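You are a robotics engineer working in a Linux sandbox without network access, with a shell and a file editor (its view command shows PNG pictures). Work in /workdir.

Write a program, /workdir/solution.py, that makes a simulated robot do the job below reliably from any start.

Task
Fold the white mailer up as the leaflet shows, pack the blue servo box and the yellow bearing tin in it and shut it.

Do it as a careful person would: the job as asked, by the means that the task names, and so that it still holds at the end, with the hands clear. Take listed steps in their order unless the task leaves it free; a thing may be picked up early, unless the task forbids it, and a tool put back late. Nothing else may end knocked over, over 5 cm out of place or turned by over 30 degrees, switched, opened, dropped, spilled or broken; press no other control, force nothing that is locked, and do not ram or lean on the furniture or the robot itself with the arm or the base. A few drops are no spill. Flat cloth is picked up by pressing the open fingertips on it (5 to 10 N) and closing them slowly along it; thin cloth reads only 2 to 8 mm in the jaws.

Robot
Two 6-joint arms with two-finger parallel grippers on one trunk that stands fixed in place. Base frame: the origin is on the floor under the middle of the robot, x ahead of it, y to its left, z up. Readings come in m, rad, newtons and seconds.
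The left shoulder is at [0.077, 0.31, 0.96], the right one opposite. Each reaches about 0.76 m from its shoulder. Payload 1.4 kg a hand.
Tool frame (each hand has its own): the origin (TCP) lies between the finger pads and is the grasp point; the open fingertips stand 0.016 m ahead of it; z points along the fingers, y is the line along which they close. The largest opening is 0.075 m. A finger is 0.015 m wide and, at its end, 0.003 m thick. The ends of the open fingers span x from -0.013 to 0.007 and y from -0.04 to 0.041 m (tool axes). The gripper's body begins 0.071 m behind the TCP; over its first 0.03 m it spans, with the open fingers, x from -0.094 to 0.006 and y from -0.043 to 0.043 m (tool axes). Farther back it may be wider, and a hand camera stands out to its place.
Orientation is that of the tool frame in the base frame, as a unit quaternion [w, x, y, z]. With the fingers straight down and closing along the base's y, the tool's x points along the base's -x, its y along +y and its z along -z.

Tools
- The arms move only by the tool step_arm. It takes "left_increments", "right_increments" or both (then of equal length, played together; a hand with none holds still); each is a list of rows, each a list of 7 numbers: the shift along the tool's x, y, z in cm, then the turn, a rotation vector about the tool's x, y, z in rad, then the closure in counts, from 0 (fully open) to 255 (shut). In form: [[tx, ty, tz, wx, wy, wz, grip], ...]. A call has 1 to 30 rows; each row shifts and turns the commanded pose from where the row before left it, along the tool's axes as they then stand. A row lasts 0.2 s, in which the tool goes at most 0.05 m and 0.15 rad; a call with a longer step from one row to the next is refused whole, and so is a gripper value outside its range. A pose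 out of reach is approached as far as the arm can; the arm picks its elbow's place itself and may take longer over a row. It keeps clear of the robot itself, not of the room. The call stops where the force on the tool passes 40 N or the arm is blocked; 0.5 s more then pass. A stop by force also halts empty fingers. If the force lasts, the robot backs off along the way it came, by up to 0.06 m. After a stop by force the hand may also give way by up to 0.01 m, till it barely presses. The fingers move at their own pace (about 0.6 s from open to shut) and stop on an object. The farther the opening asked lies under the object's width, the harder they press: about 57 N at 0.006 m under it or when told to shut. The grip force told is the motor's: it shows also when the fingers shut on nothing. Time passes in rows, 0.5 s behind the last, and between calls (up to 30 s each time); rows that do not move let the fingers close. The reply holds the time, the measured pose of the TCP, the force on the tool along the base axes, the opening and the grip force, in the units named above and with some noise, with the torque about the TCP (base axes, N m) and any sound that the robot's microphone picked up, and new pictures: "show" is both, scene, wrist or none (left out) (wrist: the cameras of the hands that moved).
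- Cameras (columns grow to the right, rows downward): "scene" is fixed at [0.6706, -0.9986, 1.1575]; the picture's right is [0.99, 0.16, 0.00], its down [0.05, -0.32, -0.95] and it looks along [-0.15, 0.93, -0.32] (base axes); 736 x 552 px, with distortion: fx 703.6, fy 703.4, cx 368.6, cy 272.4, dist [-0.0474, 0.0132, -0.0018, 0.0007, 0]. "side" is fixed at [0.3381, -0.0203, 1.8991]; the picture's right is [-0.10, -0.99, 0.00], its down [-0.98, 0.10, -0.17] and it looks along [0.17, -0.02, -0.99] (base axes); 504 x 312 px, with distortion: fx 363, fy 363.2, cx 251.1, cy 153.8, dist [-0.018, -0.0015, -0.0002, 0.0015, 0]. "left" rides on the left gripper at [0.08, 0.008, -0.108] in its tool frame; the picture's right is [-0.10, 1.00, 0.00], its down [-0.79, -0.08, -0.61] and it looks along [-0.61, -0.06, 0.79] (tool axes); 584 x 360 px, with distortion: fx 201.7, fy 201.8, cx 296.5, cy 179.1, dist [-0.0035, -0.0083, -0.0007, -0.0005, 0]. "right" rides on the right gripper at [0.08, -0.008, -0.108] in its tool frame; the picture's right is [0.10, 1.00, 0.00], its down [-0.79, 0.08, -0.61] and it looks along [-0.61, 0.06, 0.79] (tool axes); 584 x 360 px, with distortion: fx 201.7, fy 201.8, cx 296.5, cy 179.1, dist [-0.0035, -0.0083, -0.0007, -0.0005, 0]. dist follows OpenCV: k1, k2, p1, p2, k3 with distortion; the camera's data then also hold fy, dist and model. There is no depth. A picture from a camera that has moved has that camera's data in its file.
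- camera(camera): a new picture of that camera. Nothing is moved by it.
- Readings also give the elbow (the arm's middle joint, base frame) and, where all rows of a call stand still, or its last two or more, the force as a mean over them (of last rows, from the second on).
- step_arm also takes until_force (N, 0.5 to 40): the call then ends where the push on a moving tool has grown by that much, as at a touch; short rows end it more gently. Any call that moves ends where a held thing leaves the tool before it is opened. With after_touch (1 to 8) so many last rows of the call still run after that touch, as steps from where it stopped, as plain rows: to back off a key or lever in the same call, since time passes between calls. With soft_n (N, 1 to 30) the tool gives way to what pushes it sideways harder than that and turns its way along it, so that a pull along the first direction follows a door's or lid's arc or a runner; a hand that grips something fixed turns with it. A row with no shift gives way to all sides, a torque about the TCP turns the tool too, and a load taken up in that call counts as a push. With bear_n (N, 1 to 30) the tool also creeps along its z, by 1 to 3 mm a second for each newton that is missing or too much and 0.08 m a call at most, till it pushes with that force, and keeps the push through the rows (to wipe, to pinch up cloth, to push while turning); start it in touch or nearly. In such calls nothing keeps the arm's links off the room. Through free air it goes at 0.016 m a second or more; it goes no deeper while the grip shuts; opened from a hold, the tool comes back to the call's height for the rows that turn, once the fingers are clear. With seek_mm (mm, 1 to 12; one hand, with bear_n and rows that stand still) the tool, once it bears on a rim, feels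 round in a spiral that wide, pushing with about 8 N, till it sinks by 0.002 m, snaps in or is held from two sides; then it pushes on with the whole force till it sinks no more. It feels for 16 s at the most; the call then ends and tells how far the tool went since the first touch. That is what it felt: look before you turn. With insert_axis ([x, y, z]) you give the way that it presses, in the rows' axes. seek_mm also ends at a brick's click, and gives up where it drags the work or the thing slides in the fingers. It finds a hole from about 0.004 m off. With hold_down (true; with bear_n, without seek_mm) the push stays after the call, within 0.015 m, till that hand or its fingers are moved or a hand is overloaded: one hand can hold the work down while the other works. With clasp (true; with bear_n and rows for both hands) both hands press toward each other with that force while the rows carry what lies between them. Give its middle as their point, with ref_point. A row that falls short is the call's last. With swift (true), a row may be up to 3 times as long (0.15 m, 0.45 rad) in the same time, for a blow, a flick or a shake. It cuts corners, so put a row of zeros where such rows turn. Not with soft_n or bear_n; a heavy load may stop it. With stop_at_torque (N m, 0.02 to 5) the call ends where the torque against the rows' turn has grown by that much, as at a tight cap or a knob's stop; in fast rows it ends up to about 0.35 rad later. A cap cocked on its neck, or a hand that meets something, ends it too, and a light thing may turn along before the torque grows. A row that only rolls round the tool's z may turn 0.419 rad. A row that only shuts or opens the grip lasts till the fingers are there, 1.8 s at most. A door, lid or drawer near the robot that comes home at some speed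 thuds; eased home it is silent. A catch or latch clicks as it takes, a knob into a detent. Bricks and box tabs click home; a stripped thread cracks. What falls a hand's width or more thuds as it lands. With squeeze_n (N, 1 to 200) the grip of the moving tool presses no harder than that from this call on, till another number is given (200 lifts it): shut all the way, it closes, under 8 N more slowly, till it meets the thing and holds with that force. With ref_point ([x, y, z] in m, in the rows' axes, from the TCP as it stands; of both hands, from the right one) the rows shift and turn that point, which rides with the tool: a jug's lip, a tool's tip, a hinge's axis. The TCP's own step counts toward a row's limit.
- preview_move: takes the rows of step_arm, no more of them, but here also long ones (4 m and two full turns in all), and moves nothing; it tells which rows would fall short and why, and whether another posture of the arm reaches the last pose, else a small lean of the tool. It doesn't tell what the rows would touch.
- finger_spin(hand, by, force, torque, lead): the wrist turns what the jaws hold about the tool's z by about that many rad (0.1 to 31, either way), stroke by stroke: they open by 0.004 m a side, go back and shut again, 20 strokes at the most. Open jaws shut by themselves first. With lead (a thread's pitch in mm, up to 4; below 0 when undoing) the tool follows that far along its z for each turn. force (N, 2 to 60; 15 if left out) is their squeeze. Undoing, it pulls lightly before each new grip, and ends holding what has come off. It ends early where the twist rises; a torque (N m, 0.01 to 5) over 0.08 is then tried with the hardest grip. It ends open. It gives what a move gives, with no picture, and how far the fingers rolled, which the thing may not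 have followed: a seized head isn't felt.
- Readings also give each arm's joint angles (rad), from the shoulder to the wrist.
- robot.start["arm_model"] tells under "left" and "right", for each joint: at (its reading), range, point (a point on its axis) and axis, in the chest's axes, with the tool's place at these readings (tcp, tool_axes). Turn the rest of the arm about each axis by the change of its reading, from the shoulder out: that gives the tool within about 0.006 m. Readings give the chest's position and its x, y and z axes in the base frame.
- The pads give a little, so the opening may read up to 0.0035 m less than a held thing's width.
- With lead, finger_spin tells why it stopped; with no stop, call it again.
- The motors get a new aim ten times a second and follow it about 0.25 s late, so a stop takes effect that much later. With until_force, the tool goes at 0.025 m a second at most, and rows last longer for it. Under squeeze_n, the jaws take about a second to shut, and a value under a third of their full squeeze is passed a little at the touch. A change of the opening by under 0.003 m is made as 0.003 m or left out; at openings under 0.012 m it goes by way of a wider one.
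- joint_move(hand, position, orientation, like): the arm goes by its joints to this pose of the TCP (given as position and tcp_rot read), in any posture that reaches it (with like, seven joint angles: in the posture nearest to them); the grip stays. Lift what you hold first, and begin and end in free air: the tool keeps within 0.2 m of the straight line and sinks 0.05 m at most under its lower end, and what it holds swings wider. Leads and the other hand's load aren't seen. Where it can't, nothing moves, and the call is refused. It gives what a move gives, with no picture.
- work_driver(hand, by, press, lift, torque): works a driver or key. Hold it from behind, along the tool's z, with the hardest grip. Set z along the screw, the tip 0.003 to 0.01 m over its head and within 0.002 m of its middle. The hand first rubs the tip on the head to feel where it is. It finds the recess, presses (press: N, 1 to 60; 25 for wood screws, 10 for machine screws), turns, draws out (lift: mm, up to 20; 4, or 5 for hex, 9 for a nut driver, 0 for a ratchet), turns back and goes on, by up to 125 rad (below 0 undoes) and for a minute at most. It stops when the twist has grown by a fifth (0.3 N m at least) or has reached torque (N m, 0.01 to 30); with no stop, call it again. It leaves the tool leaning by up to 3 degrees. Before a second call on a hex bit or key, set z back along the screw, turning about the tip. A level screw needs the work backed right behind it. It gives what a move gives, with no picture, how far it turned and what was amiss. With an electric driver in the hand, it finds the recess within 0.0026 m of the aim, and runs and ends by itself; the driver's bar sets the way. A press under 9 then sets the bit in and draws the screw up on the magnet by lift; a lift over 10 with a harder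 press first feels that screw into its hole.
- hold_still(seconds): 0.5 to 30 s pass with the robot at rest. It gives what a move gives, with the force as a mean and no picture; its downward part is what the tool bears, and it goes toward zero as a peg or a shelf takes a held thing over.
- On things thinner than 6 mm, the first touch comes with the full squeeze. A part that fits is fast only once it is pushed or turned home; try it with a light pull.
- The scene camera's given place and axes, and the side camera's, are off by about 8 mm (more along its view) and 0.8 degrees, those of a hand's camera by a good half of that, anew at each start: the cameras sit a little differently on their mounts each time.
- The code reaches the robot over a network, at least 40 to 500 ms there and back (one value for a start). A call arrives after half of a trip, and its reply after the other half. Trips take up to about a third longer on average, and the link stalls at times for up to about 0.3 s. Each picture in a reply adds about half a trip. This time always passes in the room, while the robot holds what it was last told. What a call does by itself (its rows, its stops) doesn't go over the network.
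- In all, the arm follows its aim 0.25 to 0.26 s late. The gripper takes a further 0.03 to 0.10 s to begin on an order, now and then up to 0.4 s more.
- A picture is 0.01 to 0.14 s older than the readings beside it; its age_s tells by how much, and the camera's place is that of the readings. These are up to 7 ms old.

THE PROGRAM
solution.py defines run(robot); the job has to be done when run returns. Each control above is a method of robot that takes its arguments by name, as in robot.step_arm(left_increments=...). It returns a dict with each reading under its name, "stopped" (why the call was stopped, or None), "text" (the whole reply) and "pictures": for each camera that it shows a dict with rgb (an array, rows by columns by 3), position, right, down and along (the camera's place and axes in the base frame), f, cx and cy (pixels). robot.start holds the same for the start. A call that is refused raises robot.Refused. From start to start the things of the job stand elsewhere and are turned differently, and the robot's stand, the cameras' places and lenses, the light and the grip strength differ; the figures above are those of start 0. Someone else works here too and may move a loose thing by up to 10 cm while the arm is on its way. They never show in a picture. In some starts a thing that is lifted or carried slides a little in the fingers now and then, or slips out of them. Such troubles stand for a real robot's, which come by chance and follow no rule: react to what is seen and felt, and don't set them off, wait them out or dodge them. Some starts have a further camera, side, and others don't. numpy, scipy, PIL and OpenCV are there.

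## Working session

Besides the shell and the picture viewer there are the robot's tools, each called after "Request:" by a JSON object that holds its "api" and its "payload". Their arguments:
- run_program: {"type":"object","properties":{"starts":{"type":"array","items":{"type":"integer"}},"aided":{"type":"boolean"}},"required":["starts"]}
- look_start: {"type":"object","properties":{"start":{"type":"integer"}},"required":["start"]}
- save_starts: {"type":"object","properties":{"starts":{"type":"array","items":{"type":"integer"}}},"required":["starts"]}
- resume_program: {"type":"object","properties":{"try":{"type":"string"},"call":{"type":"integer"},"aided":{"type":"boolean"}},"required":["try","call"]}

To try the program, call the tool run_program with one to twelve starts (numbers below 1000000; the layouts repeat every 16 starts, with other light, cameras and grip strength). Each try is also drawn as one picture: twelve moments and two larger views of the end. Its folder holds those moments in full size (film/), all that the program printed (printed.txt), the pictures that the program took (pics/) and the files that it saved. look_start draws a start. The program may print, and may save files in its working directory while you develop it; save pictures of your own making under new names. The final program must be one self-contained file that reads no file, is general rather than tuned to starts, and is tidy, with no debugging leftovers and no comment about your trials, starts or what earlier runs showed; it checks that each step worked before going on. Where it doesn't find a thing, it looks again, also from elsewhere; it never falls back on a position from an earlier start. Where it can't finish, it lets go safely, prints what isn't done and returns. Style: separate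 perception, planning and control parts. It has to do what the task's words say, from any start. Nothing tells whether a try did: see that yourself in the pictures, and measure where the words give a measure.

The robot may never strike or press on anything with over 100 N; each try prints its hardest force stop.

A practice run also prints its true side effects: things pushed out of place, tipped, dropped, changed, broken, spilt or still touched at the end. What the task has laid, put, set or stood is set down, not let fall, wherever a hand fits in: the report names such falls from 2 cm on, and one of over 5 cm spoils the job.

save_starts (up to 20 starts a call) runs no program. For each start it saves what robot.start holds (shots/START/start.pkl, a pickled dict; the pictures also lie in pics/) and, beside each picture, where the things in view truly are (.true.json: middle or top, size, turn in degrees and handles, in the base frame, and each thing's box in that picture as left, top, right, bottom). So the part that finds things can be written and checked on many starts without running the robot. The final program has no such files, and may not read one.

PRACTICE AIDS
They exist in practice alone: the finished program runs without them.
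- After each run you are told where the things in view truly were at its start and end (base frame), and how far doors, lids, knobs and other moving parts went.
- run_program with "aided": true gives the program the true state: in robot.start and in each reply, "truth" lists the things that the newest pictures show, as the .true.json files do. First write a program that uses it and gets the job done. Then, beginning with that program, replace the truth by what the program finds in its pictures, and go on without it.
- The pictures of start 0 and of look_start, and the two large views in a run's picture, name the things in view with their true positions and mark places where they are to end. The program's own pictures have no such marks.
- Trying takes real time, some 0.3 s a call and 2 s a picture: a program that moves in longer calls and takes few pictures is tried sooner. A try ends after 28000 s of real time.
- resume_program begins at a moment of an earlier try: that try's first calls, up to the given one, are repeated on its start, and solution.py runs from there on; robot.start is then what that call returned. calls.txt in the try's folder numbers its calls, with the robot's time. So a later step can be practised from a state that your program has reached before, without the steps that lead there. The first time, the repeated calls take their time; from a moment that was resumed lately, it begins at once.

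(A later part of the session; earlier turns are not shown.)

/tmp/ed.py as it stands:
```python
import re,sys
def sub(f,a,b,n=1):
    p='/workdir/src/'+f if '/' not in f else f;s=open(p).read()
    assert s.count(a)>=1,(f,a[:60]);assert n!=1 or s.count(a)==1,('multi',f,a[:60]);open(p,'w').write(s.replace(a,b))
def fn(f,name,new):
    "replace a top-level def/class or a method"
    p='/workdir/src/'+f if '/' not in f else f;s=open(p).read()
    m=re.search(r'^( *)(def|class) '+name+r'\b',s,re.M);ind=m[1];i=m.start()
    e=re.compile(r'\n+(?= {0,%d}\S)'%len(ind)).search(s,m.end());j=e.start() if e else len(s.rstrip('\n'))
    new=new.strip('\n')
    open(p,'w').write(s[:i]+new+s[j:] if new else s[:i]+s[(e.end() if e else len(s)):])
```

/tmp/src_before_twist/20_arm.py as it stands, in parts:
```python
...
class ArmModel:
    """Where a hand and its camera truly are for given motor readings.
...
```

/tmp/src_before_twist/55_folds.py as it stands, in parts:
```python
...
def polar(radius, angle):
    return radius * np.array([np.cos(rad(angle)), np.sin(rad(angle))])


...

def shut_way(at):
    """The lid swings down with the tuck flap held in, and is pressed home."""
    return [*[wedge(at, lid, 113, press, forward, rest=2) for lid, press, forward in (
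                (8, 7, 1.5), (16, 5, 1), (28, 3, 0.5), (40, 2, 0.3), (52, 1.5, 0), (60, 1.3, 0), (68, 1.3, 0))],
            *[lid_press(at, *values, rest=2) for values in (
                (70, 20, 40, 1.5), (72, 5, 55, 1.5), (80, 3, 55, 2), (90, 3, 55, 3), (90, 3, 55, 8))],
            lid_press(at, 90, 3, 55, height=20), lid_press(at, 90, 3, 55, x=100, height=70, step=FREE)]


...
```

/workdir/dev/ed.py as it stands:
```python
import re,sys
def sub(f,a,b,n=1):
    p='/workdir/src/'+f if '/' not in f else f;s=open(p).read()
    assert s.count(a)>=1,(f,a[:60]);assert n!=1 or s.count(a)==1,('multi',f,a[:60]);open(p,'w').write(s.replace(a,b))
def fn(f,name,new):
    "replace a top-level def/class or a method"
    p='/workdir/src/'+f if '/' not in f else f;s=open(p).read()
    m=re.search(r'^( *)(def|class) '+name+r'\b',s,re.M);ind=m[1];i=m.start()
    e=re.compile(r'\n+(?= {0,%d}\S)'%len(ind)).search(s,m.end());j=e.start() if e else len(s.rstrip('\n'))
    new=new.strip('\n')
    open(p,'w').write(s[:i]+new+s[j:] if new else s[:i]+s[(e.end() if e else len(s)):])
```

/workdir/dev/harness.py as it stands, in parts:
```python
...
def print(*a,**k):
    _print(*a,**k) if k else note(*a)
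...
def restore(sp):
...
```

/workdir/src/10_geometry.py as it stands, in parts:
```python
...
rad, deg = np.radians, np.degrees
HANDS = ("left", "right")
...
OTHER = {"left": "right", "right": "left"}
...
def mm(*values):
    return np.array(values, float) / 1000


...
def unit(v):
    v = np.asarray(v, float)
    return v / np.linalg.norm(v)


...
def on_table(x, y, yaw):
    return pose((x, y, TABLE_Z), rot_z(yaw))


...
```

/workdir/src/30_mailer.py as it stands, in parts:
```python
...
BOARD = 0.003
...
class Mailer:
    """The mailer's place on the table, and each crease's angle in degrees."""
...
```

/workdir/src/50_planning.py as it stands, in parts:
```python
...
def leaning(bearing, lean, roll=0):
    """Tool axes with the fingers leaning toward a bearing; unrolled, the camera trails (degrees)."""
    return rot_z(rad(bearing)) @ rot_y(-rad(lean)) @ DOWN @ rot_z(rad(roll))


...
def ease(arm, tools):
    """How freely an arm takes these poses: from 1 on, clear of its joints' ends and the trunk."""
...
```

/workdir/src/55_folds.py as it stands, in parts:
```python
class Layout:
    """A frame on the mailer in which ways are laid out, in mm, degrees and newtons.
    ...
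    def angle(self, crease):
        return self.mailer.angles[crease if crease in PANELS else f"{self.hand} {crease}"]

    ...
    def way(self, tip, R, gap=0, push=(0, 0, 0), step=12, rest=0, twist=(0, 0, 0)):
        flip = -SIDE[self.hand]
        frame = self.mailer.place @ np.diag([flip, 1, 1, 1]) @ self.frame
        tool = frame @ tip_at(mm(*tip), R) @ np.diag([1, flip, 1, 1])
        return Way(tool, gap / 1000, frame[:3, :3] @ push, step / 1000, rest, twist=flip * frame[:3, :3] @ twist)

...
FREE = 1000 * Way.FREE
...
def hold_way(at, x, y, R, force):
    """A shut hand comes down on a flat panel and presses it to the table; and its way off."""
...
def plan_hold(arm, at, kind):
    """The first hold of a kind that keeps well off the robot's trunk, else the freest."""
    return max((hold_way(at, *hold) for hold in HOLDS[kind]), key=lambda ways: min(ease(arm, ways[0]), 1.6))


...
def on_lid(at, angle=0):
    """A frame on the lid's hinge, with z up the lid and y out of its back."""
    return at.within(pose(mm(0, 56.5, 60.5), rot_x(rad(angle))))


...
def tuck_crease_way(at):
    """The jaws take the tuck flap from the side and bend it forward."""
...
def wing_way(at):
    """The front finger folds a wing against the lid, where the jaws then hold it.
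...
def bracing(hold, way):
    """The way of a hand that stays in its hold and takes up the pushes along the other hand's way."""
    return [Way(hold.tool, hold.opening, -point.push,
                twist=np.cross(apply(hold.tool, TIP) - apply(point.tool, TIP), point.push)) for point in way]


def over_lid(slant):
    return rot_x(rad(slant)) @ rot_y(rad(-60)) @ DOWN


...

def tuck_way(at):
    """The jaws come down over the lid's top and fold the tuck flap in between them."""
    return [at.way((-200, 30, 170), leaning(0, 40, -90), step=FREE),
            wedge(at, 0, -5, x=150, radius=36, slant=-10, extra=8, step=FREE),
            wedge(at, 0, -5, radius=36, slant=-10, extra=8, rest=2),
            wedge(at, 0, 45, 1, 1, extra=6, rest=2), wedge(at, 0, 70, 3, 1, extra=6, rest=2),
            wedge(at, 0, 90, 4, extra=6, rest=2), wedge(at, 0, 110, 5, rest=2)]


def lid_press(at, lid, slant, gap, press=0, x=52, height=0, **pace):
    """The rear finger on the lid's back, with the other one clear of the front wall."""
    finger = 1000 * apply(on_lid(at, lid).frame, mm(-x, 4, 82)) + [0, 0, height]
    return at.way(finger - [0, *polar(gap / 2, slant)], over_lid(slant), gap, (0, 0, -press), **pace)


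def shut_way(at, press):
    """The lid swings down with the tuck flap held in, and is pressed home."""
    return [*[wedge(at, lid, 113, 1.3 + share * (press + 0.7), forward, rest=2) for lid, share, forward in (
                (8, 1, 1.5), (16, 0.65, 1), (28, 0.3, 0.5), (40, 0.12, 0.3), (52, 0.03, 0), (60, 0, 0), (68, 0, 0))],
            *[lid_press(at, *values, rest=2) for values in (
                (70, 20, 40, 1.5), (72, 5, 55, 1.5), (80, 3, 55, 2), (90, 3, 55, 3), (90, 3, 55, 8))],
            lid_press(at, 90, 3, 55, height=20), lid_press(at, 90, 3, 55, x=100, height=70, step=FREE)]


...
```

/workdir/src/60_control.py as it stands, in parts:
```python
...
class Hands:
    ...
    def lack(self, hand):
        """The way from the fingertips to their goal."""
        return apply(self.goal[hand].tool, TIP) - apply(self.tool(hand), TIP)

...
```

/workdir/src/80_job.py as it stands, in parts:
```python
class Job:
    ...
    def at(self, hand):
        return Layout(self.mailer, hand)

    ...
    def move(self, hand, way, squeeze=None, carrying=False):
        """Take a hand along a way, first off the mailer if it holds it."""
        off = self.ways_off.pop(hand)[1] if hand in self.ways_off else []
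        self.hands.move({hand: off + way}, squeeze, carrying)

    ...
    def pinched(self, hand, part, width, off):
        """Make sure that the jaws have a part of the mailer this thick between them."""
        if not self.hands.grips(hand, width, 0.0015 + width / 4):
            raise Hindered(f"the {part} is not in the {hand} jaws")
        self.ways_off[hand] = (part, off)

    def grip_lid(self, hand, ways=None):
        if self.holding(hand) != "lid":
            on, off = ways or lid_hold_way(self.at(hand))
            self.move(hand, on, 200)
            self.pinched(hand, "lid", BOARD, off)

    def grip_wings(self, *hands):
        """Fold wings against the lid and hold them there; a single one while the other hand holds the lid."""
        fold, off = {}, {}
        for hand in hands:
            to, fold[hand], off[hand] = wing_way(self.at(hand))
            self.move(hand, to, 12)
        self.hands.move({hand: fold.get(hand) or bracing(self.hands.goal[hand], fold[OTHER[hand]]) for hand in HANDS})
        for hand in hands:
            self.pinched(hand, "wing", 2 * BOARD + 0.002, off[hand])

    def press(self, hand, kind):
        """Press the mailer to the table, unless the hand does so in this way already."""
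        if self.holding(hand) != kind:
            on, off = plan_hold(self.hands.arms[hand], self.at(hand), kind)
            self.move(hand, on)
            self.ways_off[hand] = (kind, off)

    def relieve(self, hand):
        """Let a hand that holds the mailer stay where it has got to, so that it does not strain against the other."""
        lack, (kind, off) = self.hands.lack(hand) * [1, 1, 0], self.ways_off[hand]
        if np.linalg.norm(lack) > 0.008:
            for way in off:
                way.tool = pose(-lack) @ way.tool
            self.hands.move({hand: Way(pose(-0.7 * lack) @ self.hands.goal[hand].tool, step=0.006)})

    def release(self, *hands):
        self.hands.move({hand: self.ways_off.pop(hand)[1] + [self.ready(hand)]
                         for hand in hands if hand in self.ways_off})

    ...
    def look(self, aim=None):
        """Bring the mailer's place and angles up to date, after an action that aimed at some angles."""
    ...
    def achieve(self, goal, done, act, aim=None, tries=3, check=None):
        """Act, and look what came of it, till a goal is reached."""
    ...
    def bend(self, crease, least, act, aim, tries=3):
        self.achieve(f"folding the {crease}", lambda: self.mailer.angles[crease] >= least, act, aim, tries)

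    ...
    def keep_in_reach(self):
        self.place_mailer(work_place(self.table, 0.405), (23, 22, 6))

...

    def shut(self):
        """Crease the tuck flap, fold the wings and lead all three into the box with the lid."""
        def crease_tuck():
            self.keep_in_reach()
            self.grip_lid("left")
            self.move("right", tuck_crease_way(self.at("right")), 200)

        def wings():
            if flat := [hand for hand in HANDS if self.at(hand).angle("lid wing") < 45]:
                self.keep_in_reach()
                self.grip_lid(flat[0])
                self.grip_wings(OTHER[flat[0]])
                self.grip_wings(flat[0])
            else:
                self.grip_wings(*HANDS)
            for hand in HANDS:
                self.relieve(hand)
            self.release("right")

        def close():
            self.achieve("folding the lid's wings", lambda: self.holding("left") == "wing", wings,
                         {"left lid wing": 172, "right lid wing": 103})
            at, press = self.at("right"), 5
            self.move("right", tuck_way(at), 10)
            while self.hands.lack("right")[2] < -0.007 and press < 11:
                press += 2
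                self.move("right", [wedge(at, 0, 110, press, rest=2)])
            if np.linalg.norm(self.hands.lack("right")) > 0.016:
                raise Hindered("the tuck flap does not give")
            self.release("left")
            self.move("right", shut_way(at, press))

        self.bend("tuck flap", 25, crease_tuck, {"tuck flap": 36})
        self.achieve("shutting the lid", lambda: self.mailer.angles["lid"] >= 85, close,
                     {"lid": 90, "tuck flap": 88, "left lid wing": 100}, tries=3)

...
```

```bash
cd /workdir/dev; cat > e1.py <<'E'
from ed import *
F='55_folds.py';J='80_job.py'
fn(F,'wedge','''
def wedge(at, lid, tuck, press=0, x=52, radius=33, slant=-28, extra=0, **pace):
    """One finger behind the lid and one on the tuck flap, which it pushes toward the lid's hinge."""
    on_tuck = [0, 109.8] + polar(radius, 90 + tuck) + polar(1.5, tuck)
    across = polar(1, slant)
    gap = max((1.5 - on_tuck[0]) / across[0], 16) + extra
    return on_lid(at, lid).way((-x, *(on_tuck + across * gap / 2)), over_lid(slant), gap, (0, *(-press * unit(on_tuck))), **pace)


def rim_hold_way(at):
    """A finger lies on a side wall's top and presses the box to the table; and its way off."""
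    def tip(x, z, push=0, **pace):
        return at.way((x, -20, z), leaning(0, 62, -90), push=(push / 10, 0, -push), **pace)

    return ([tip(-140, 105, step=FREE), tip(-92, 78), tip(-92, 66, 1, step=5), tip(-92, 66, 16, rest=1)],
            [tip(-92, 66, 1), tip(-97, 78), tip(-150, 105, step=25)])
''')
fn(F,'tuck_way','''
def tuck_way(at):
    """The jaws come down over the lid's top, fold the tuck flap in between them and lead it behind the front wall."""
    now = min(at.angle("lid"), 50)
    swing = [wedge(at, lid, 113, 4, rest=1) for lid in np.arange(68, now + 8, -10)[::-1]]
    return [at.way((-200, 30, 170), leaning(0, 40, -90), step=FREE),
            *[wedge(at, now, 0, x=x, radius=38, slant=-10, extra=8, step=step) for x, step in ((150, FREE), (52, 15))],
            *[wedge(at, now + more, tuck, press, extra=extra, rest=2) for more, tuck, press, extra in (
                (1, 45, 0, 6), (3, 70, 2, 6), (4, 90, 4, 4), (4, 113, 5, 0))],
            *swing, lid_press(at, 70, 20, 40, 1.5, rest=2), lid_press(at, 72, 5, 55, 1.5, rest=2)]
''')
fn(F,'shut_way','''
def shut_way(at):
    """The lid is pressed home."""
    return [*[lid_press(at, lid, 3, 55, press, rest=2) for lid, press in ((80, 2), (90, 3), (90, 8))],
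            lid_press(at, 90, 3, 55, height=20), lid_press(at, 90, 3, 55, x=100, height=70, step=FREE)]
''')
fn(J,'shut','''
    def shut(self):
        """Crease the tuck flap, fold the wings and lead all three into the box with the lid."""
        def crease_tuck():
            self.keep_in_reach()
            self.grip_lid("left")
            self.move("right", tuck_crease_way(self.at("right")), 200)

        def flat_wings():
            return [hand for hand in HANDS if self.at(hand).angle("lid wing") < 85]

        def wings():
            self.keep_in_reach()
            holder = flat_wings()[0]
            self.grip_lid(holder)
            self.grip_wing(OTHER[holder])
            self.grip_wing(holder)
            for hand in HANDS:
                self.relieve(hand)
            self.release(*HANDS)

        def close():
            self.press("left", "on the rim")
            self.move("right", tuck_way(self.at("right")), 10)
            self.release("left")
            self.move("right", shut_way(self.at("right")))

        self.bend("tuck flap", 25, crease_tuck, {"tuck flap": 36})
        self.achieve("folding the lid's wings", lambda: not flat_wings(), wings, {"left lid wing": 103, "right lid wing": 103})
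        self.bend("lid", 85, close, {"lid": 90, "tuck flap": 88}, tries=5)
''')
fn(J,'grip_wings','''
    def grip_wing(self, hand):
        """Fold a wing against the lid and hold it there, while the other hand holds the lid."""
        to, fold, off = wing_way(self.at(hand))
        self.move(hand, to, 12)
        self.hands.move({hand: fold, OTHER[hand]: bracing(self.hands.goal[OTHER[hand]], fold)})
        self.pinched(hand, "wing", 2 * BOARD + 0.002, off)
''')
sub(F,'''    return max((hold_way(at, *hold) for''','''    if kind == "on the rim":
        return rim_hold_way(at)
    return max((hold_way(at, *hold) for''')
E
python3 e1.py; cat > t9.py <<'E'
from core import *
arms={h:ArmModel(h,np.eye(4)) for h in HANDS}
for x,y,yaw in ((.382,0,-90),(.382,.022,-96),(.382,-.022,-84),(.382,.022,-80),(.405,0,-90),(.428,.022,-96),(.428,-.022,-84),(.428,-.022,-100)):
    m=Mailer(on_table(x,y,rad(yaw)),{'back wall':90,'lid':48})
    print(x,y,yaw,*[round(ease(arms['left'],[w]),1) for w in rim_hold_way(Layout(m,'left'))[0]],'|',*[round(ease(arms['right'],[w]),1) for w in tuck_way(Layout(m,'right'))+shut_way(Layout(m,'right'))])
E
python3 t9.py
cat > x.py <<'E'
CFG.update(verbose=True)
def main(sp):
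    job,name=restore(sp);CFG['job']=job;self=job
    if name=='wings':
        self.release('left');self.look({'left lid wing':103})
    self.press("left", "on the rim")
    CFG.update(fine=('main',),pics=('scene',))
    self.move("right", tuck_way(self.at("right")), 10)
    self.release("left")
    self.move("right", shut_way(self.at("right")))
    self.look({"lid": 90, "tuck flap": 88})
E
./mk dev/x.py
```

```text
0.382 0 -90 3.9 3.9 3.9 3.9 | 5.3 2.8 2.8 3.4 3.5 3.7 4.1 3.4 2.3 3.8 4.6 4.6 4.6 4.6 4.6 4.6
0.382 0.022 -96 4.9 4.7 4.7 4.7 | 4.6 2.3 2.6 3.1 3.2 3.4 3.4 2.6 1.5 3.1 4.2 4.3 4.2 4.2 4.2 4.0
0.382 -0.022 -84 2.7 2.9 2.9 2.9 | 2.7 1.6 3.1 3.9 3.9 4.1 4.5 3.9 3.2 4.2 5.0 5.0 4.9 4.9 4.9 5.1
0.382 0.022 -80 2.0 2.4 2.4 2.4 | 2.4 3.8 3.2 4.2 4.2 4.4 4.8 4.2 3.5 4.5 5.2 5.2 5.1 5.1 5.1 5.5
0.405 0 -90 4.8 4.8 4.8 4.8 | 4.6 3.3 3.3 4.4 4.4 4.6 5.0 4.3 3.2 4.7 5.5 5.6 5.5 5.5 5.5 5.5
0.428 0.022 -96 5.6 5.7 5.7 5.7 | 6.4 3.5 3.9 4.9 4.6 4.8 5.1 4.4 3.3 5.0 6.1 6.1 6.0 6.0 6.0 5.8
0.428 -0.022 -84 4.6 4.8 4.8 4.8 | 0.4 2.0 4.7 5.7 5.8 6.0 6.3 5.7 5.0 6.0 6.5 6.4 6.4 6.4 6.4 6.1
0.428 -0.022 -100 5.8 5.7 5.7 5.7 | 5.6 3.1 3.6 4.6 4.2 4.3 4.6 3.9 2.8 4.5 5.7 5.7 5.7 5.7 5.7 5.3
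```

Request:
{"api": "resume_program", "payload": {"try": "122_start19", "call": 415, "aided": true}}

```text
start 19: the program ran to its end; ended at 1419 s after 37 calls; force stops 0; side effects: none; picture: runs/123_start19/film.png
truly, at the start (base frame, m): white mailer middle [0.394, -0.128, 0.741], turned 23.0 degrees; blue servo box middle [0.42, 0.22, 0.75], turned -29.0 degrees; white mailer inside top [0.393, -0.125, 0.743], turned 23.0 degrees; yellow bearing tin middle [0.482, -0.361, 0.748], turned 75.0 degrees; white mailer lid middle [0.327, 0.028, 0.741], turned to -0.0 degrees (shut 90.0, open 0.0); white mailer left lid wing middle [0.227, -0.014, 0.741], turned to 0.0 degrees (shut 90.0, open 0.0); white mailer tuck flap middle [0.295, 0.102, 0.741], turned to -0.0 degrees (shut 90.0, open 0.0); white mailer back wall middle [0.36, -0.049, 0.741], turned to -0.0 degrees (shut 90.0, open 0.0); white mailer left back ear middle [0.251, -0.098, 0.741], turned to 0.0 degrees (shut 90.0, open 0.0); white mailer right lid wing middle [0.427, 0.072, 0.741], turned to 0.0 degrees (shut 90.0, open 0.0); white mailer right back ear middle [0.471, -0.003, 0.741], turned to 0.0 degrees (shut 90.0, open 0.0); white mailer left outer wall middle [0.277, -0.179, 0.741], turned to -0.0 degrees (shut 90.0, open 0.0); white mailer left wall top middle [0.247, -0.192, 0.741], turned to -0.0 degrees (shut 90.0, open 0.0); white mailer left inner wall middle [0.217, -0.205, 0.741], turned to -0.0 degrees (shut 90.0, open 0.0); white mailer right outer wall middle [0.512, -0.078, 0.741], turned to -0.0 degrees (shut 90.0, open 0.0); white mailer left front ear middle [0.318, -0.254, 0.741], turned to -0.0 degrees (shut 90.0, open 0.0)
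truly, at the end (base frame, m): white mailer middle [0.396, 0.007, 0.741], turned -79.0 degrees; blue servo box middle [0.386, 0.043, 0.753], turned 10.0 degrees; yellow bearing tin middle [0.384, -0.025, 0.751], turned 68.0 degrees; white mailer right wall top middle [0.413, -0.086, 0.801], turned to 86.8 degrees (shut 90.0, open 0.0); white mailer right lid wing middle [0.409, -0.074, 0.817], turned to 102.9 degrees (shut 90.0, open 0.0); white mailer left wall top middle [0.378, 0.101, 0.801], turned to 81.3 degrees (shut 90.0, open 0.0); white mailer left lid wing middle [0.378, 0.088, 0.817], turned to 103.1 degrees (shut 90.0, open 0.0); white mailer right outer wall middle [0.414, -0.089, 0.771], turned to 89.5 degrees (shut 90.0, open 0.0); white mailer right inner wall middle [0.413, -0.082, 0.772], turned to 92.5 degrees (shut 90.0, open 0.0); white mailer left outer wall middle [0.378, 0.104, 0.771], turned to 89.6 degrees (shut 90.0, open 0.0); white mailer left inner wall middle [0.379, 0.097, 0.773], turned to 98.0 degrees (shut 90.0, open 0.0); white mailer tuck flap middle [0.339, -0.003, 0.857], turned to 55.6 degrees (shut 90.0, open 0.0); white mailer lid middle [0.407, 0.009, 0.833], turned to 52.3 degrees (shut 90.0, open 0.0); white mailer front wall middle [0.341, -0.003, 0.771], turned to 90.9 degrees (shut 90.0, open 0.0); white mailer back wall middle [0.451, 0.018, 0.771], turned to 91.3 degrees (shut 90.0, open 0.0); mailer leaflet middle [0.796, -0.168, 0.873], turned -90.0 degrees
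truly, parts that move: white mailer lid turns from 90 (shut) to 0 (open) degrees: -0 at the start, -0.8 to 85.7 on the way, 52.3 at the end; white mailer left lid wing turns from 90 (shut) to 0 (open) degrees: 0 at the start, 0 to 172 on the way, 103.1 at the end; white mailer tuck flap turns from 90 (shut) to 0 (open) degrees: -0 at the start, -1.2 to 115.7 on the way, 55.6 at the end; white mailer back wall turns from 90 (shut) to 0 (open) degrees: -0 at the start, -0 to 91.3 on the way, 91.3 at the end; white mailer left back ear turns from 90 (shut) to 0 (open) degrees: 0 at the start, 0 to 90 on the way, 90 at the end; white mailer right lid wing turns from 90 (shut) to 0 (open) degrees: 0 at the start, 0 to 172 on the way, 102.9 at the end; white mailer right back ear turns from 90 (shut) to 0 (open) degrees: 0 at the start, 0 to 0 on the way, 0 at the end; white mailer left outer wall turns from 90 (shut) to 0 (open) degrees: -0 at the start, -0 to 90.4 on the way, 89.6 at the end
```

```bash
cd /workdir/dev; ./lg 123 1 170
```

```text
resumed /workdir/runs/122_start19/ck_closed.pkl 0.0008
 416 press l[-97 -15 65] w0/38 F19 @396,11,-79
 417 main r[195 32 170] w0/0 F8 g[195 32 170]
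 419 main r[146 -45 165] w24/0 F2 g[145 -45 164]
 421 main r[48 -46 163] w24/0 F2 g[47 -45 164]
 423 main r[47 -48 132] w33/0 F4 g[47 -45 134]
 425 main r[50 -33 121] w42/0 F3 g[47 -39 119] L=63 TF=62
 427 main r[55 -14 114] w42/0 F2 g[47 -32 109] L=67
 429 main r[55 1 110] w36/0 F2 g[47 -23 101] L=63
 431 main r[55 -4 99] w36/0 F3 g[47 -30 80] L=73
 433 main r[49 -32 85] w40/0 F4 g[47 -36 85] L=84 @396,10,-79
 435 main r[48 -44 86] w55/0 F2 g[46 -46 87] L=73
 437 release l[-196 -21 139] w0/38 F0
 438 main r[48 -48 76] w55/0 F3 g[46 -49 77] L=82
 440 main r[46 -42 70] w55/0 F4 g[46 -51 63] L=85
 442 main r[46 -41 68] w55/1 F10 g[46 -51 63] TF=56
 444 main r[43 -49 86] w55/0 F2 g[46 -51 83] L=74
 446 main r[92 -50 132] w55/0 F3 g[94 -51 133] L=52 @396,7,-79
LOOK 452 [15] q0.45 @406,2,-81
END FW=91 BW=91 L=52 TF=56 LFE=90 LBE=90 LLW=103 LOW=90 LWT=81 LIW=98 RFE=90 RBE=90 RLW=103 ROW=90 RWT=87 RIW=92 @396,7,-79 calls 452 real 103 from 01:37:40
```

Request:
{"api": "resume_program", "payload": {"try": "122_start19", "call": 361, "aided": true}}

```text
start 19: the program ran to its end; ended at 1331 s after 30 calls; force stops 0; side effects: parcel left roll is still touched; parcel lid is still touched; picture: runs/124_start19/film.png
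truly, at the start (base frame, m): white mailer middle [0.394, -0.128, 0.741], turned 23.0 degrees; blue servo box middle [0.42, 0.22, 0.75], turned -29.0 degrees; white mailer inside top [0.393, -0.125, 0.743], turned 23.0 degrees; yellow bearing tin middle [0.482, -0.361, 0.748], turned 75.0 degrees; white mailer lid middle [0.327, 0.028, 0.741], turned to -0.0 degrees (shut 90.0, open 0.0); white mailer left lid wing middle [0.227, -0.014, 0.741], turned to 0.0 degrees (shut 90.0, open 0.0); white mailer tuck flap middle [0.295, 0.102, 0.741], turned to -0.0 degrees (shut 90.0, open 0.0); white mailer back wall middle [0.36, -0.049, 0.741], turned to -0.0 degrees (shut 90.0, open 0.0); white mailer left back ear middle [0.251, -0.098, 0.741], turned to 0.0 degrees (shut 90.0, open 0.0); white mailer right lid wing middle [0.427, 0.072, 0.741], turned to 0.0 degrees (shut 90.0, open 0.0); white mailer right back ear middle [0.471, -0.003, 0.741], turned to 0.0 degrees (shut 90.0, open 0.0); white mailer left outer wall middle [0.277, -0.179, 0.741], turned to -0.0 degrees (shut 90.0, open 0.0); white mailer left wall top middle [0.247, -0.192, 0.741], turned to -0.0 degrees (shut 90.0, open 0.0); white mailer left inner wall middle [0.217, -0.205, 0.741], turned to -0.0 degrees (shut 90.0, open 0.0); white mailer right outer wall middle [0.512, -0.078, 0.741], turned to -0.0 degrees (shut 90.0, open 0.0); white mailer left front ear middle [0.318, -0.254, 0.741], turned to -0.0 degrees (shut 90.0, open 0.0)
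truly, at the end (base frame, m): white mailer middle [0.383, 0.01, 0.741], turned -87.0 degrees; blue servo box middle [0.38, 0.046, 0.753], turned 2.0 degrees; white mailer inside top [0.387, 0.01, 0.743], turned -87.0 degrees; yellow bearing tin middle [0.369, -0.018, 0.751], turned 60.0 degrees; white mailer left wall top middle [0.378, 0.104, 0.8], turned to 94.0 degrees (shut 90.0, open 0.0); white mailer left lid wing middle [0.379, 0.092, 0.824], turned to 103.3 degrees (shut 90.0, open 0.0); white mailer left outer wall middle [0.378, 0.108, 0.771], turned to 90.4 degrees (shut 90.0, open 0.0); white mailer left inner wall middle [0.378, 0.101, 0.771], turned to 86.4 degrees (shut 90.0, open 0.0); white mailer right lid wing middle [0.387, -0.072, 0.824], turned to 103.2 degrees (shut 90.0, open 0.0); white mailer lid middle [0.398, 0.011, 0.838], turned to 45.3 degrees (shut 90.0, open 0.0); white mailer right wall top middle [0.388, -0.085, 0.801], turned to 86.8 degrees (shut 90.0, open 0.0); white mailer tuck flap middle [0.333, 0.007, 0.88], turned to 35.0 degrees (shut 90.0, open 0.0); white mailer right inner wall middle [0.388, -0.081, 0.772], turned to 92.5 degrees (shut 90.0, open 0.0); white mailer right outer wall middle [0.388, -0.089, 0.771], turned to 89.5 degrees (shut 90.0, open 0.0); white mailer front wall middle [0.326, 0.007, 0.771], turned to 89.6 degrees (shut 90.0, open 0.0); white mailer back wall middle [0.439, 0.013, 0.771], turned to 91.3 degrees (shut 90.0, open 0.0)
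truly, parts that move: white mailer lid turns from 90 (shut) to 0 (open) degrees: -0 at the start, -0.8 to 45.3 on the way, 45.3 at the end; white mailer left lid wing turns from 90 (shut) to 0 (open) degrees: 0 at the start, 0 to 172 on the way, 103.3 at the end; white mailer tuck flap turns from 90 (shut) to 0 (open) degrees: -0 at the start, -1.2 to 36.9 on the way, 35 at the end; white mailer back wall turns from 90 (shut) to 0 (open) degrees: -0 at the start, -0 to 91.3 on the way, 91.3 at the end; white mailer left back ear turns from 90 (shut) to 0 (open) degrees: 0 at the start, 0 to 89.5 on the way, 89.5 at the end; white mailer right lid wing turns from 90 (shut) to 0 (open) degrees: 0 at the start, 0 to 172 on the way, 103.2 at the end; white mailer right back ear turns from 90 (shut) to 0 (open) degrees: 0 at the start, 0 to 0 on the way, 0 at the end; white mailer left outer wall turns from 90 (shut) to 0 (open) degrees: -0 at the start, -0 to 90.4 on the way, 90.4 at the end
```

```bash
cd /workdir/dev; ./lg 124 1 170
```

```text
resumed /workdir/runs/122_start19/ck_wings.pkl 0.001
 362 release l[-189 -22 141] w24/0 F5 LLW=104 @388,12,-84
LOOK 367 [0] q0.32 LLW=104 @398,6,-86
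 368 press l[-92 -18 65] w0/0 F16 LWT=94 LIW=87 @388,12,-84
 369 main r[194 32 167] w0/0 F7 g[198 31 170]
 371 main r[146 75 206] w24/0 F5 g[148 73 206]
 373 main r[48 74 204] w24/0 F4 g[50 73 206]
 375 main r[46 53 187] w33/0 F2 g[50 50 187] L=4
 377 main r[49 50 169] w42/0 F5 g[50 42 173] L=12
 379 main r[51 54 154] w42/0 F6 g[50 38 161]
 381 main r[52 57 138] w36/0 F3 g[50 38 149]
 383 main r[51 56 136] w36/0 F6 g[50 31 147] @386,11,-85
 385 main r[50 52 137] w36/0 F5 g[48 19 141] L=18 @383,10,-87
 387 main r[50 40 135] w36/0 F6 g[47 11 133] L=27
 389 main r[50 30 131] w36/0 F4 g[48 -1 122] L=36
 391 main r[50 23 125] w36/0 F3 g[48 -11 110] L=45
round(apply(inverse(self.W@true_frame(sp))@getattr(p,'tool',p),TIP)*1000).astype(int);_move2(self,{h:[p]},*a,**k)
 ~~~~~~^^^^^^^^^^^^^^^^^^^^^
 File "solution.py", line 2384, in _move2
 try: _move(self,ways,*a,**k)
 ~~~~~^^^^^^^^^^^^^^^^^^
 File "solution.py", line 1774, in move
 raise Hindered(f"the {hand} hand was held back")
<run_path>.Hindered: the right hand was held back

END FW=90 BW=91 L=45 TF=35 LFE=90 LBE=90 LLW=103 LOW=90 LWT=94 LIW=86 RFE=90 RBE=90 RLW=103 ROW=90 RWT=87 RIW=92 calls 391 real 99 from 01:43:50
```

```bash
cd /workdir/dev; cat > e1.py <<'E'
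from ed import *
F='55_folds.py';J='80_job.py'
fn(F,'wedge','''
def wedge(at, lid, tuck, press=0, forward=0, x=46, radius=37, slant=-28, extra=0, **pace):
    """One finger behind the lid and one on the tuck flap, pressed over the crease between them."""
    on_tuck = [0, 109.8] + polar(radius, 90 + tuck) + polar(1.5, tuck)
    across = polar(1, slant)
    gap = max((1.5 - on_tuck[0]) / across[0], 16) + extra
    return on_lid(at, lid).way((-x, *(on_tuck + across * gap / 2)), over_lid(slant), gap, (0, -forward, -press), **pace)
''')
fn(F,'tuck_way','''
def tuck_way(at):
    """The jaws come down over the upright lid's top and fold the tuck flap in between them."""
    return [at.way((-200, 30, 170), leaning(0, 40, -90), step=FREE),
            wedge(at, 0, -5, x=150, slant=-10, extra=8, step=FREE), wedge(at, 0, -5, slant=-10, extra=8, rest=2),
            wedge(at, 0, 45, 1, 1, extra=6, rest=2), wedge(at, 0, 70, 3, 1.5, extra=6, rest=2),
            wedge(at, 0, 90, 4, 1, extra=6, rest=2), wedge(at, 0, 113, 5, rest=2)]


def swing_way(at):
    """The lid swings down with the tuck flap held in, till that is behind the front wall."""
    return [*[wedge(at, lid, 113, 3.5, 0.4, rest=1) for lid in (10, 22, 34, 46, 56, 66)],
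            lid_press(at, 69, 20, 48, 1.5, rest=2), lid_press(at, 72, 5, 58, 1.5, rest=2)]
''')
sub(F,'def lid_press(at, lid, slant, gap, press=0, x=52,','def lid_press(at, lid, slant, gap, press=0, x=46,')
sub(F,'mm(-x, 4, 82)','mm(-x, 4, 78)')
sub(F,'lid_press(at, lid, 3, 55, press, rest=2)','lid_press(at, lid, 3, 58, press, rest=2)')
sub(F,'lid_press(at, 90, 3, 55, height=20), lid_press(at, 90, 3, 55, x=100','lid_press(at, 90, 3, 58, height=20), lid_press(at, 90, 3, 58, x=100')
E
python3 e1.py
cat > x.py <<'E'
CFG.update(verbose=True)
def main(sp):
    job,name=restore(sp);CFG['job']=job;self=job
    CFG.update(fine=('main',),pics=('scene',))
    at=self.at('right');press=5
    self.move("right", tuck_way(at), 10)
    while self.hands.lack("right")[2] < -0.008 and press < 11:
        press += 2
        self.move("right", [wedge(at, 0, 113, press, rest=2)])
    self.move("right", [wedge(at, 0, 113, 3, rest=1)])
    CFG['both']=True
    self.release("left")
    self.press("left", "on the rim")
    CFG['both']=False
    self.move("right", swing_way(at))
    self.release("left")
    self.move("right", shut_way(at))
    self.look({"lid": 90, "tuck flap": 88})
E
./mk dev/x.py
```

```text
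(no output)
```

Request:
{"api": "resume_program", "payload": {"try": "122_start19", "call": 361, "aided": true}}

```text
start 19: the program ran to its end; ended at 1350 s after 49 calls; force stops 0; side effects: none; picture: runs/125_start19/film.png
truly, at the start (base frame, m): white mailer middle [0.394, -0.128, 0.741], turned 23.0 degrees; blue servo box middle [0.42, 0.22, 0.75], turned -29.0 degrees; white mailer inside top [0.393, -0.125, 0.743], turned 23.0 degrees; yellow bearing tin middle [0.482, -0.361, 0.748], turned 75.0 degrees; white mailer lid middle [0.327, 0.028, 0.741], turned to -0.0 degrees (shut 90.0, open 0.0); white mailer left lid wing middle [0.227, -0.014, 0.741], turned to 0.0 degrees (shut 90.0, open 0.0); white mailer tuck flap middle [0.295, 0.102, 0.741], turned to -0.0 degrees (shut 90.0, open 0.0); white mailer back wall middle [0.36, -0.049, 0.741], turned to -0.0 degrees (shut 90.0, open 0.0); white mailer left back ear middle [0.251, -0.098, 0.741], turned to 0.0 degrees (shut 90.0, open 0.0); white mailer right lid wing middle [0.427, 0.072, 0.741], turned to 0.0 degrees (shut 90.0, open 0.0); white mailer right back ear middle [0.471, -0.003, 0.741], turned to 0.0 degrees (shut 90.0, open 0.0); white mailer left outer wall middle [0.277, -0.179, 0.741], turned to -0.0 degrees (shut 90.0, open 0.0); white mailer left wall top middle [0.247, -0.192, 0.741], turned to -0.0 degrees (shut 90.0, open 0.0); white mailer left inner wall middle [0.217, -0.205, 0.741], turned to -0.0 degrees (shut 90.0, open 0.0); white mailer right outer wall middle [0.512, -0.078, 0.741], turned to -0.0 degrees (shut 90.0, open 0.0); white mailer left front ear middle [0.318, -0.254, 0.741], turned to -0.0 degrees (shut 90.0, open 0.0)
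truly, at the end (base frame, m): white mailer right wall top middle [0.4, -0.083, 0.801], turned to 86.8 degrees (shut 90.0, open 0.0); white mailer left wall top middle [0.377, 0.106, 0.8], turned to 93.2 degrees (shut 90.0, open 0.0); white mailer right outer wall middle [0.4, -0.086, 0.771], turned to 89.5 degrees (shut 90.0, open 0.0); white mailer right inner wall middle [0.4, -0.079, 0.772], turned to 92.5 degrees (shut 90.0, open 0.0); white mailer left outer wall middle [0.377, 0.11, 0.771], turned to 89.5 degrees (shut 90.0, open 0.0); white mailer right lid wing middle [0.399, -0.07, 0.777], turned to 103.1 degrees (shut 90.0, open 0.0); white mailer left inner wall middle [0.378, 0.103, 0.771], turned to 86.0 degrees (shut 90.0, open 0.0); white mailer left lid wing middle [0.38, 0.093, 0.777], turned to 103.3 degrees (shut 90.0, open 0.0); white mailer lid middle [0.389, 0.012, 0.798], turned to 91.4 degrees (shut 90.0, open 0.0); white mailer front wall middle [0.332, 0.005, 0.771], turned to 89.3 degrees (shut 90.0, open 0.0); white mailer tuck flap middle [0.335, 0.005, 0.77], turned to 88.1 degrees (shut 90.0, open 0.0); white mailer back wall middle [0.444, 0.019, 0.771], turned to 91.0 degrees (shut 90.0, open 0.0); mailer leaflet middle [0.796, -0.168, 0.873], turned -90.0 degrees
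truly, parts that move: white mailer lid turns from 90 (shut) to 0 (open) degrees: -0 at the start, -0.6 to 91.4 on the way, 91.4 at the end; white mailer left lid wing turns from 90 (shut) to 0 (open) degrees: 0 at the start, 0 to 172 on the way, 103.3 at the end; white mailer tuck flap turns from 90 (shut) to 0 (open) degrees: -0 at the start, -0 to 115.7 on the way, 88.1 at the end; white mailer back wall turns from 90 (shut) to 0 (open) degrees: -0 at the start, -0 to 91.3 on the way, 91 at the end; white mailer left back ear turns from 90 (shut) to 0 (open) degrees: 0 at the start, 0 to 0 on the way, 0 at the end; white mailer right lid wing turns from 90 (shut) to 0 (open) degrees: 0 at the start, 0 to 103.3 on the way, 103.1 at the end; white mailer right back ear turns from 90 (shut) to 0 (open) degrees: 0 at the start, 0 to 0 on the way, 0 at the end; white mailer left outer wall turns from 90 (shut) to 0 (open) degrees: -0 at the start, -0 to 90.4 on the way, 89.5 at the end
```

```bash
cd /workdir/dev; ./lg 125 1 170
```

```text
resumed /workdir/runs/122_start19/ck_wings.pkl 0.001
 362 main r[196 31 167] w0/0 F6 g[200 31 170] @387,12,-84
 364 main r[148 75 201] w24/0 F3 g[150 74 205]
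 366 main r[45 74 203] w24/0 F2 g[46 75 205]
 368 main r[43 54 190] w36/0 F4 g[46 49 189] TF=46
 370 main r[42 45 177] w47/0 F7 g[46 45 173] TF=73
 372 main r[42 43 165] w50/1 F6 g[46 44 160] TF=92
 374 main r[42 42 152] w42/1 F6 g[46 42 148] TF=116
 376 main r[41 42 152] w42/1 F4
 377 release l[-190 -22 141] w0/38 F4 r[40 39 152] w41/1 F4 L=5 TF=113 LLW=103 @387,11,-84
 378 press l[-90 -17 64] w0/38 F17 r[41 38 152] w41/1 F4 LWT=94 LIW=87 @387,12,-84
 379 main r[41 24 146] w41/1 F5 g[46 27 143] L=12 TF=116
 381 main r[40 9 139] w41/1 F5 g[45 11 135] L=20 @387,11,-84
 383 main r[40 -5 127] w41/17 F5 g[44 -4 123] L=32
 385 main r[40 -17 111] w41/16 F4 g[44 -15 109] L=45
 387 main r[41 -25 95] w40/14 F7 g[44 -23 95] L=58 @388,12,-83
 389 main r[40 -30 78] w40/12 F5 g[45 -29 81] L=70 @389,12,-83
 391 main r[38 -32 89] w48/0 F1 g[44 -38 84] L=64 TF=104
 393 main r[37 -34 93] w58/0 F4 g[44 -46 86]
 395 release l[-189 -22 142] w0/38 F2
 396 main r[37 -38 83] w58/0 F3 g[44 -49 76] L=74
 398 main r[39 -47 63] w58/0 F5 g[44 -51 63] L=91 TF=88
 400 main r[39 -46 63] w58/0 F8 g[44 -51 63]
 402 main r[39 -52 82] w58/0 F2 g[44 -51 83]
 404 main r[96 -49 130] w58/0 F3 g[98 -52 133]
LOOK 410 [20] q0.44 L=90 TF=94 @399,5,-85 ERR LLW:103>174 LIW:86>98
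END FW=89 BW=91 L=91 TF=88 LFE=90 LBE=90 LLW=103 LOW=90 LWT=93 LIW=86 RFE=90 RBE=90 RLW=103 ROW=90 RWT=87 RIW=92 @389,12,-83 calls 410 real 141 from 01:48:25
```

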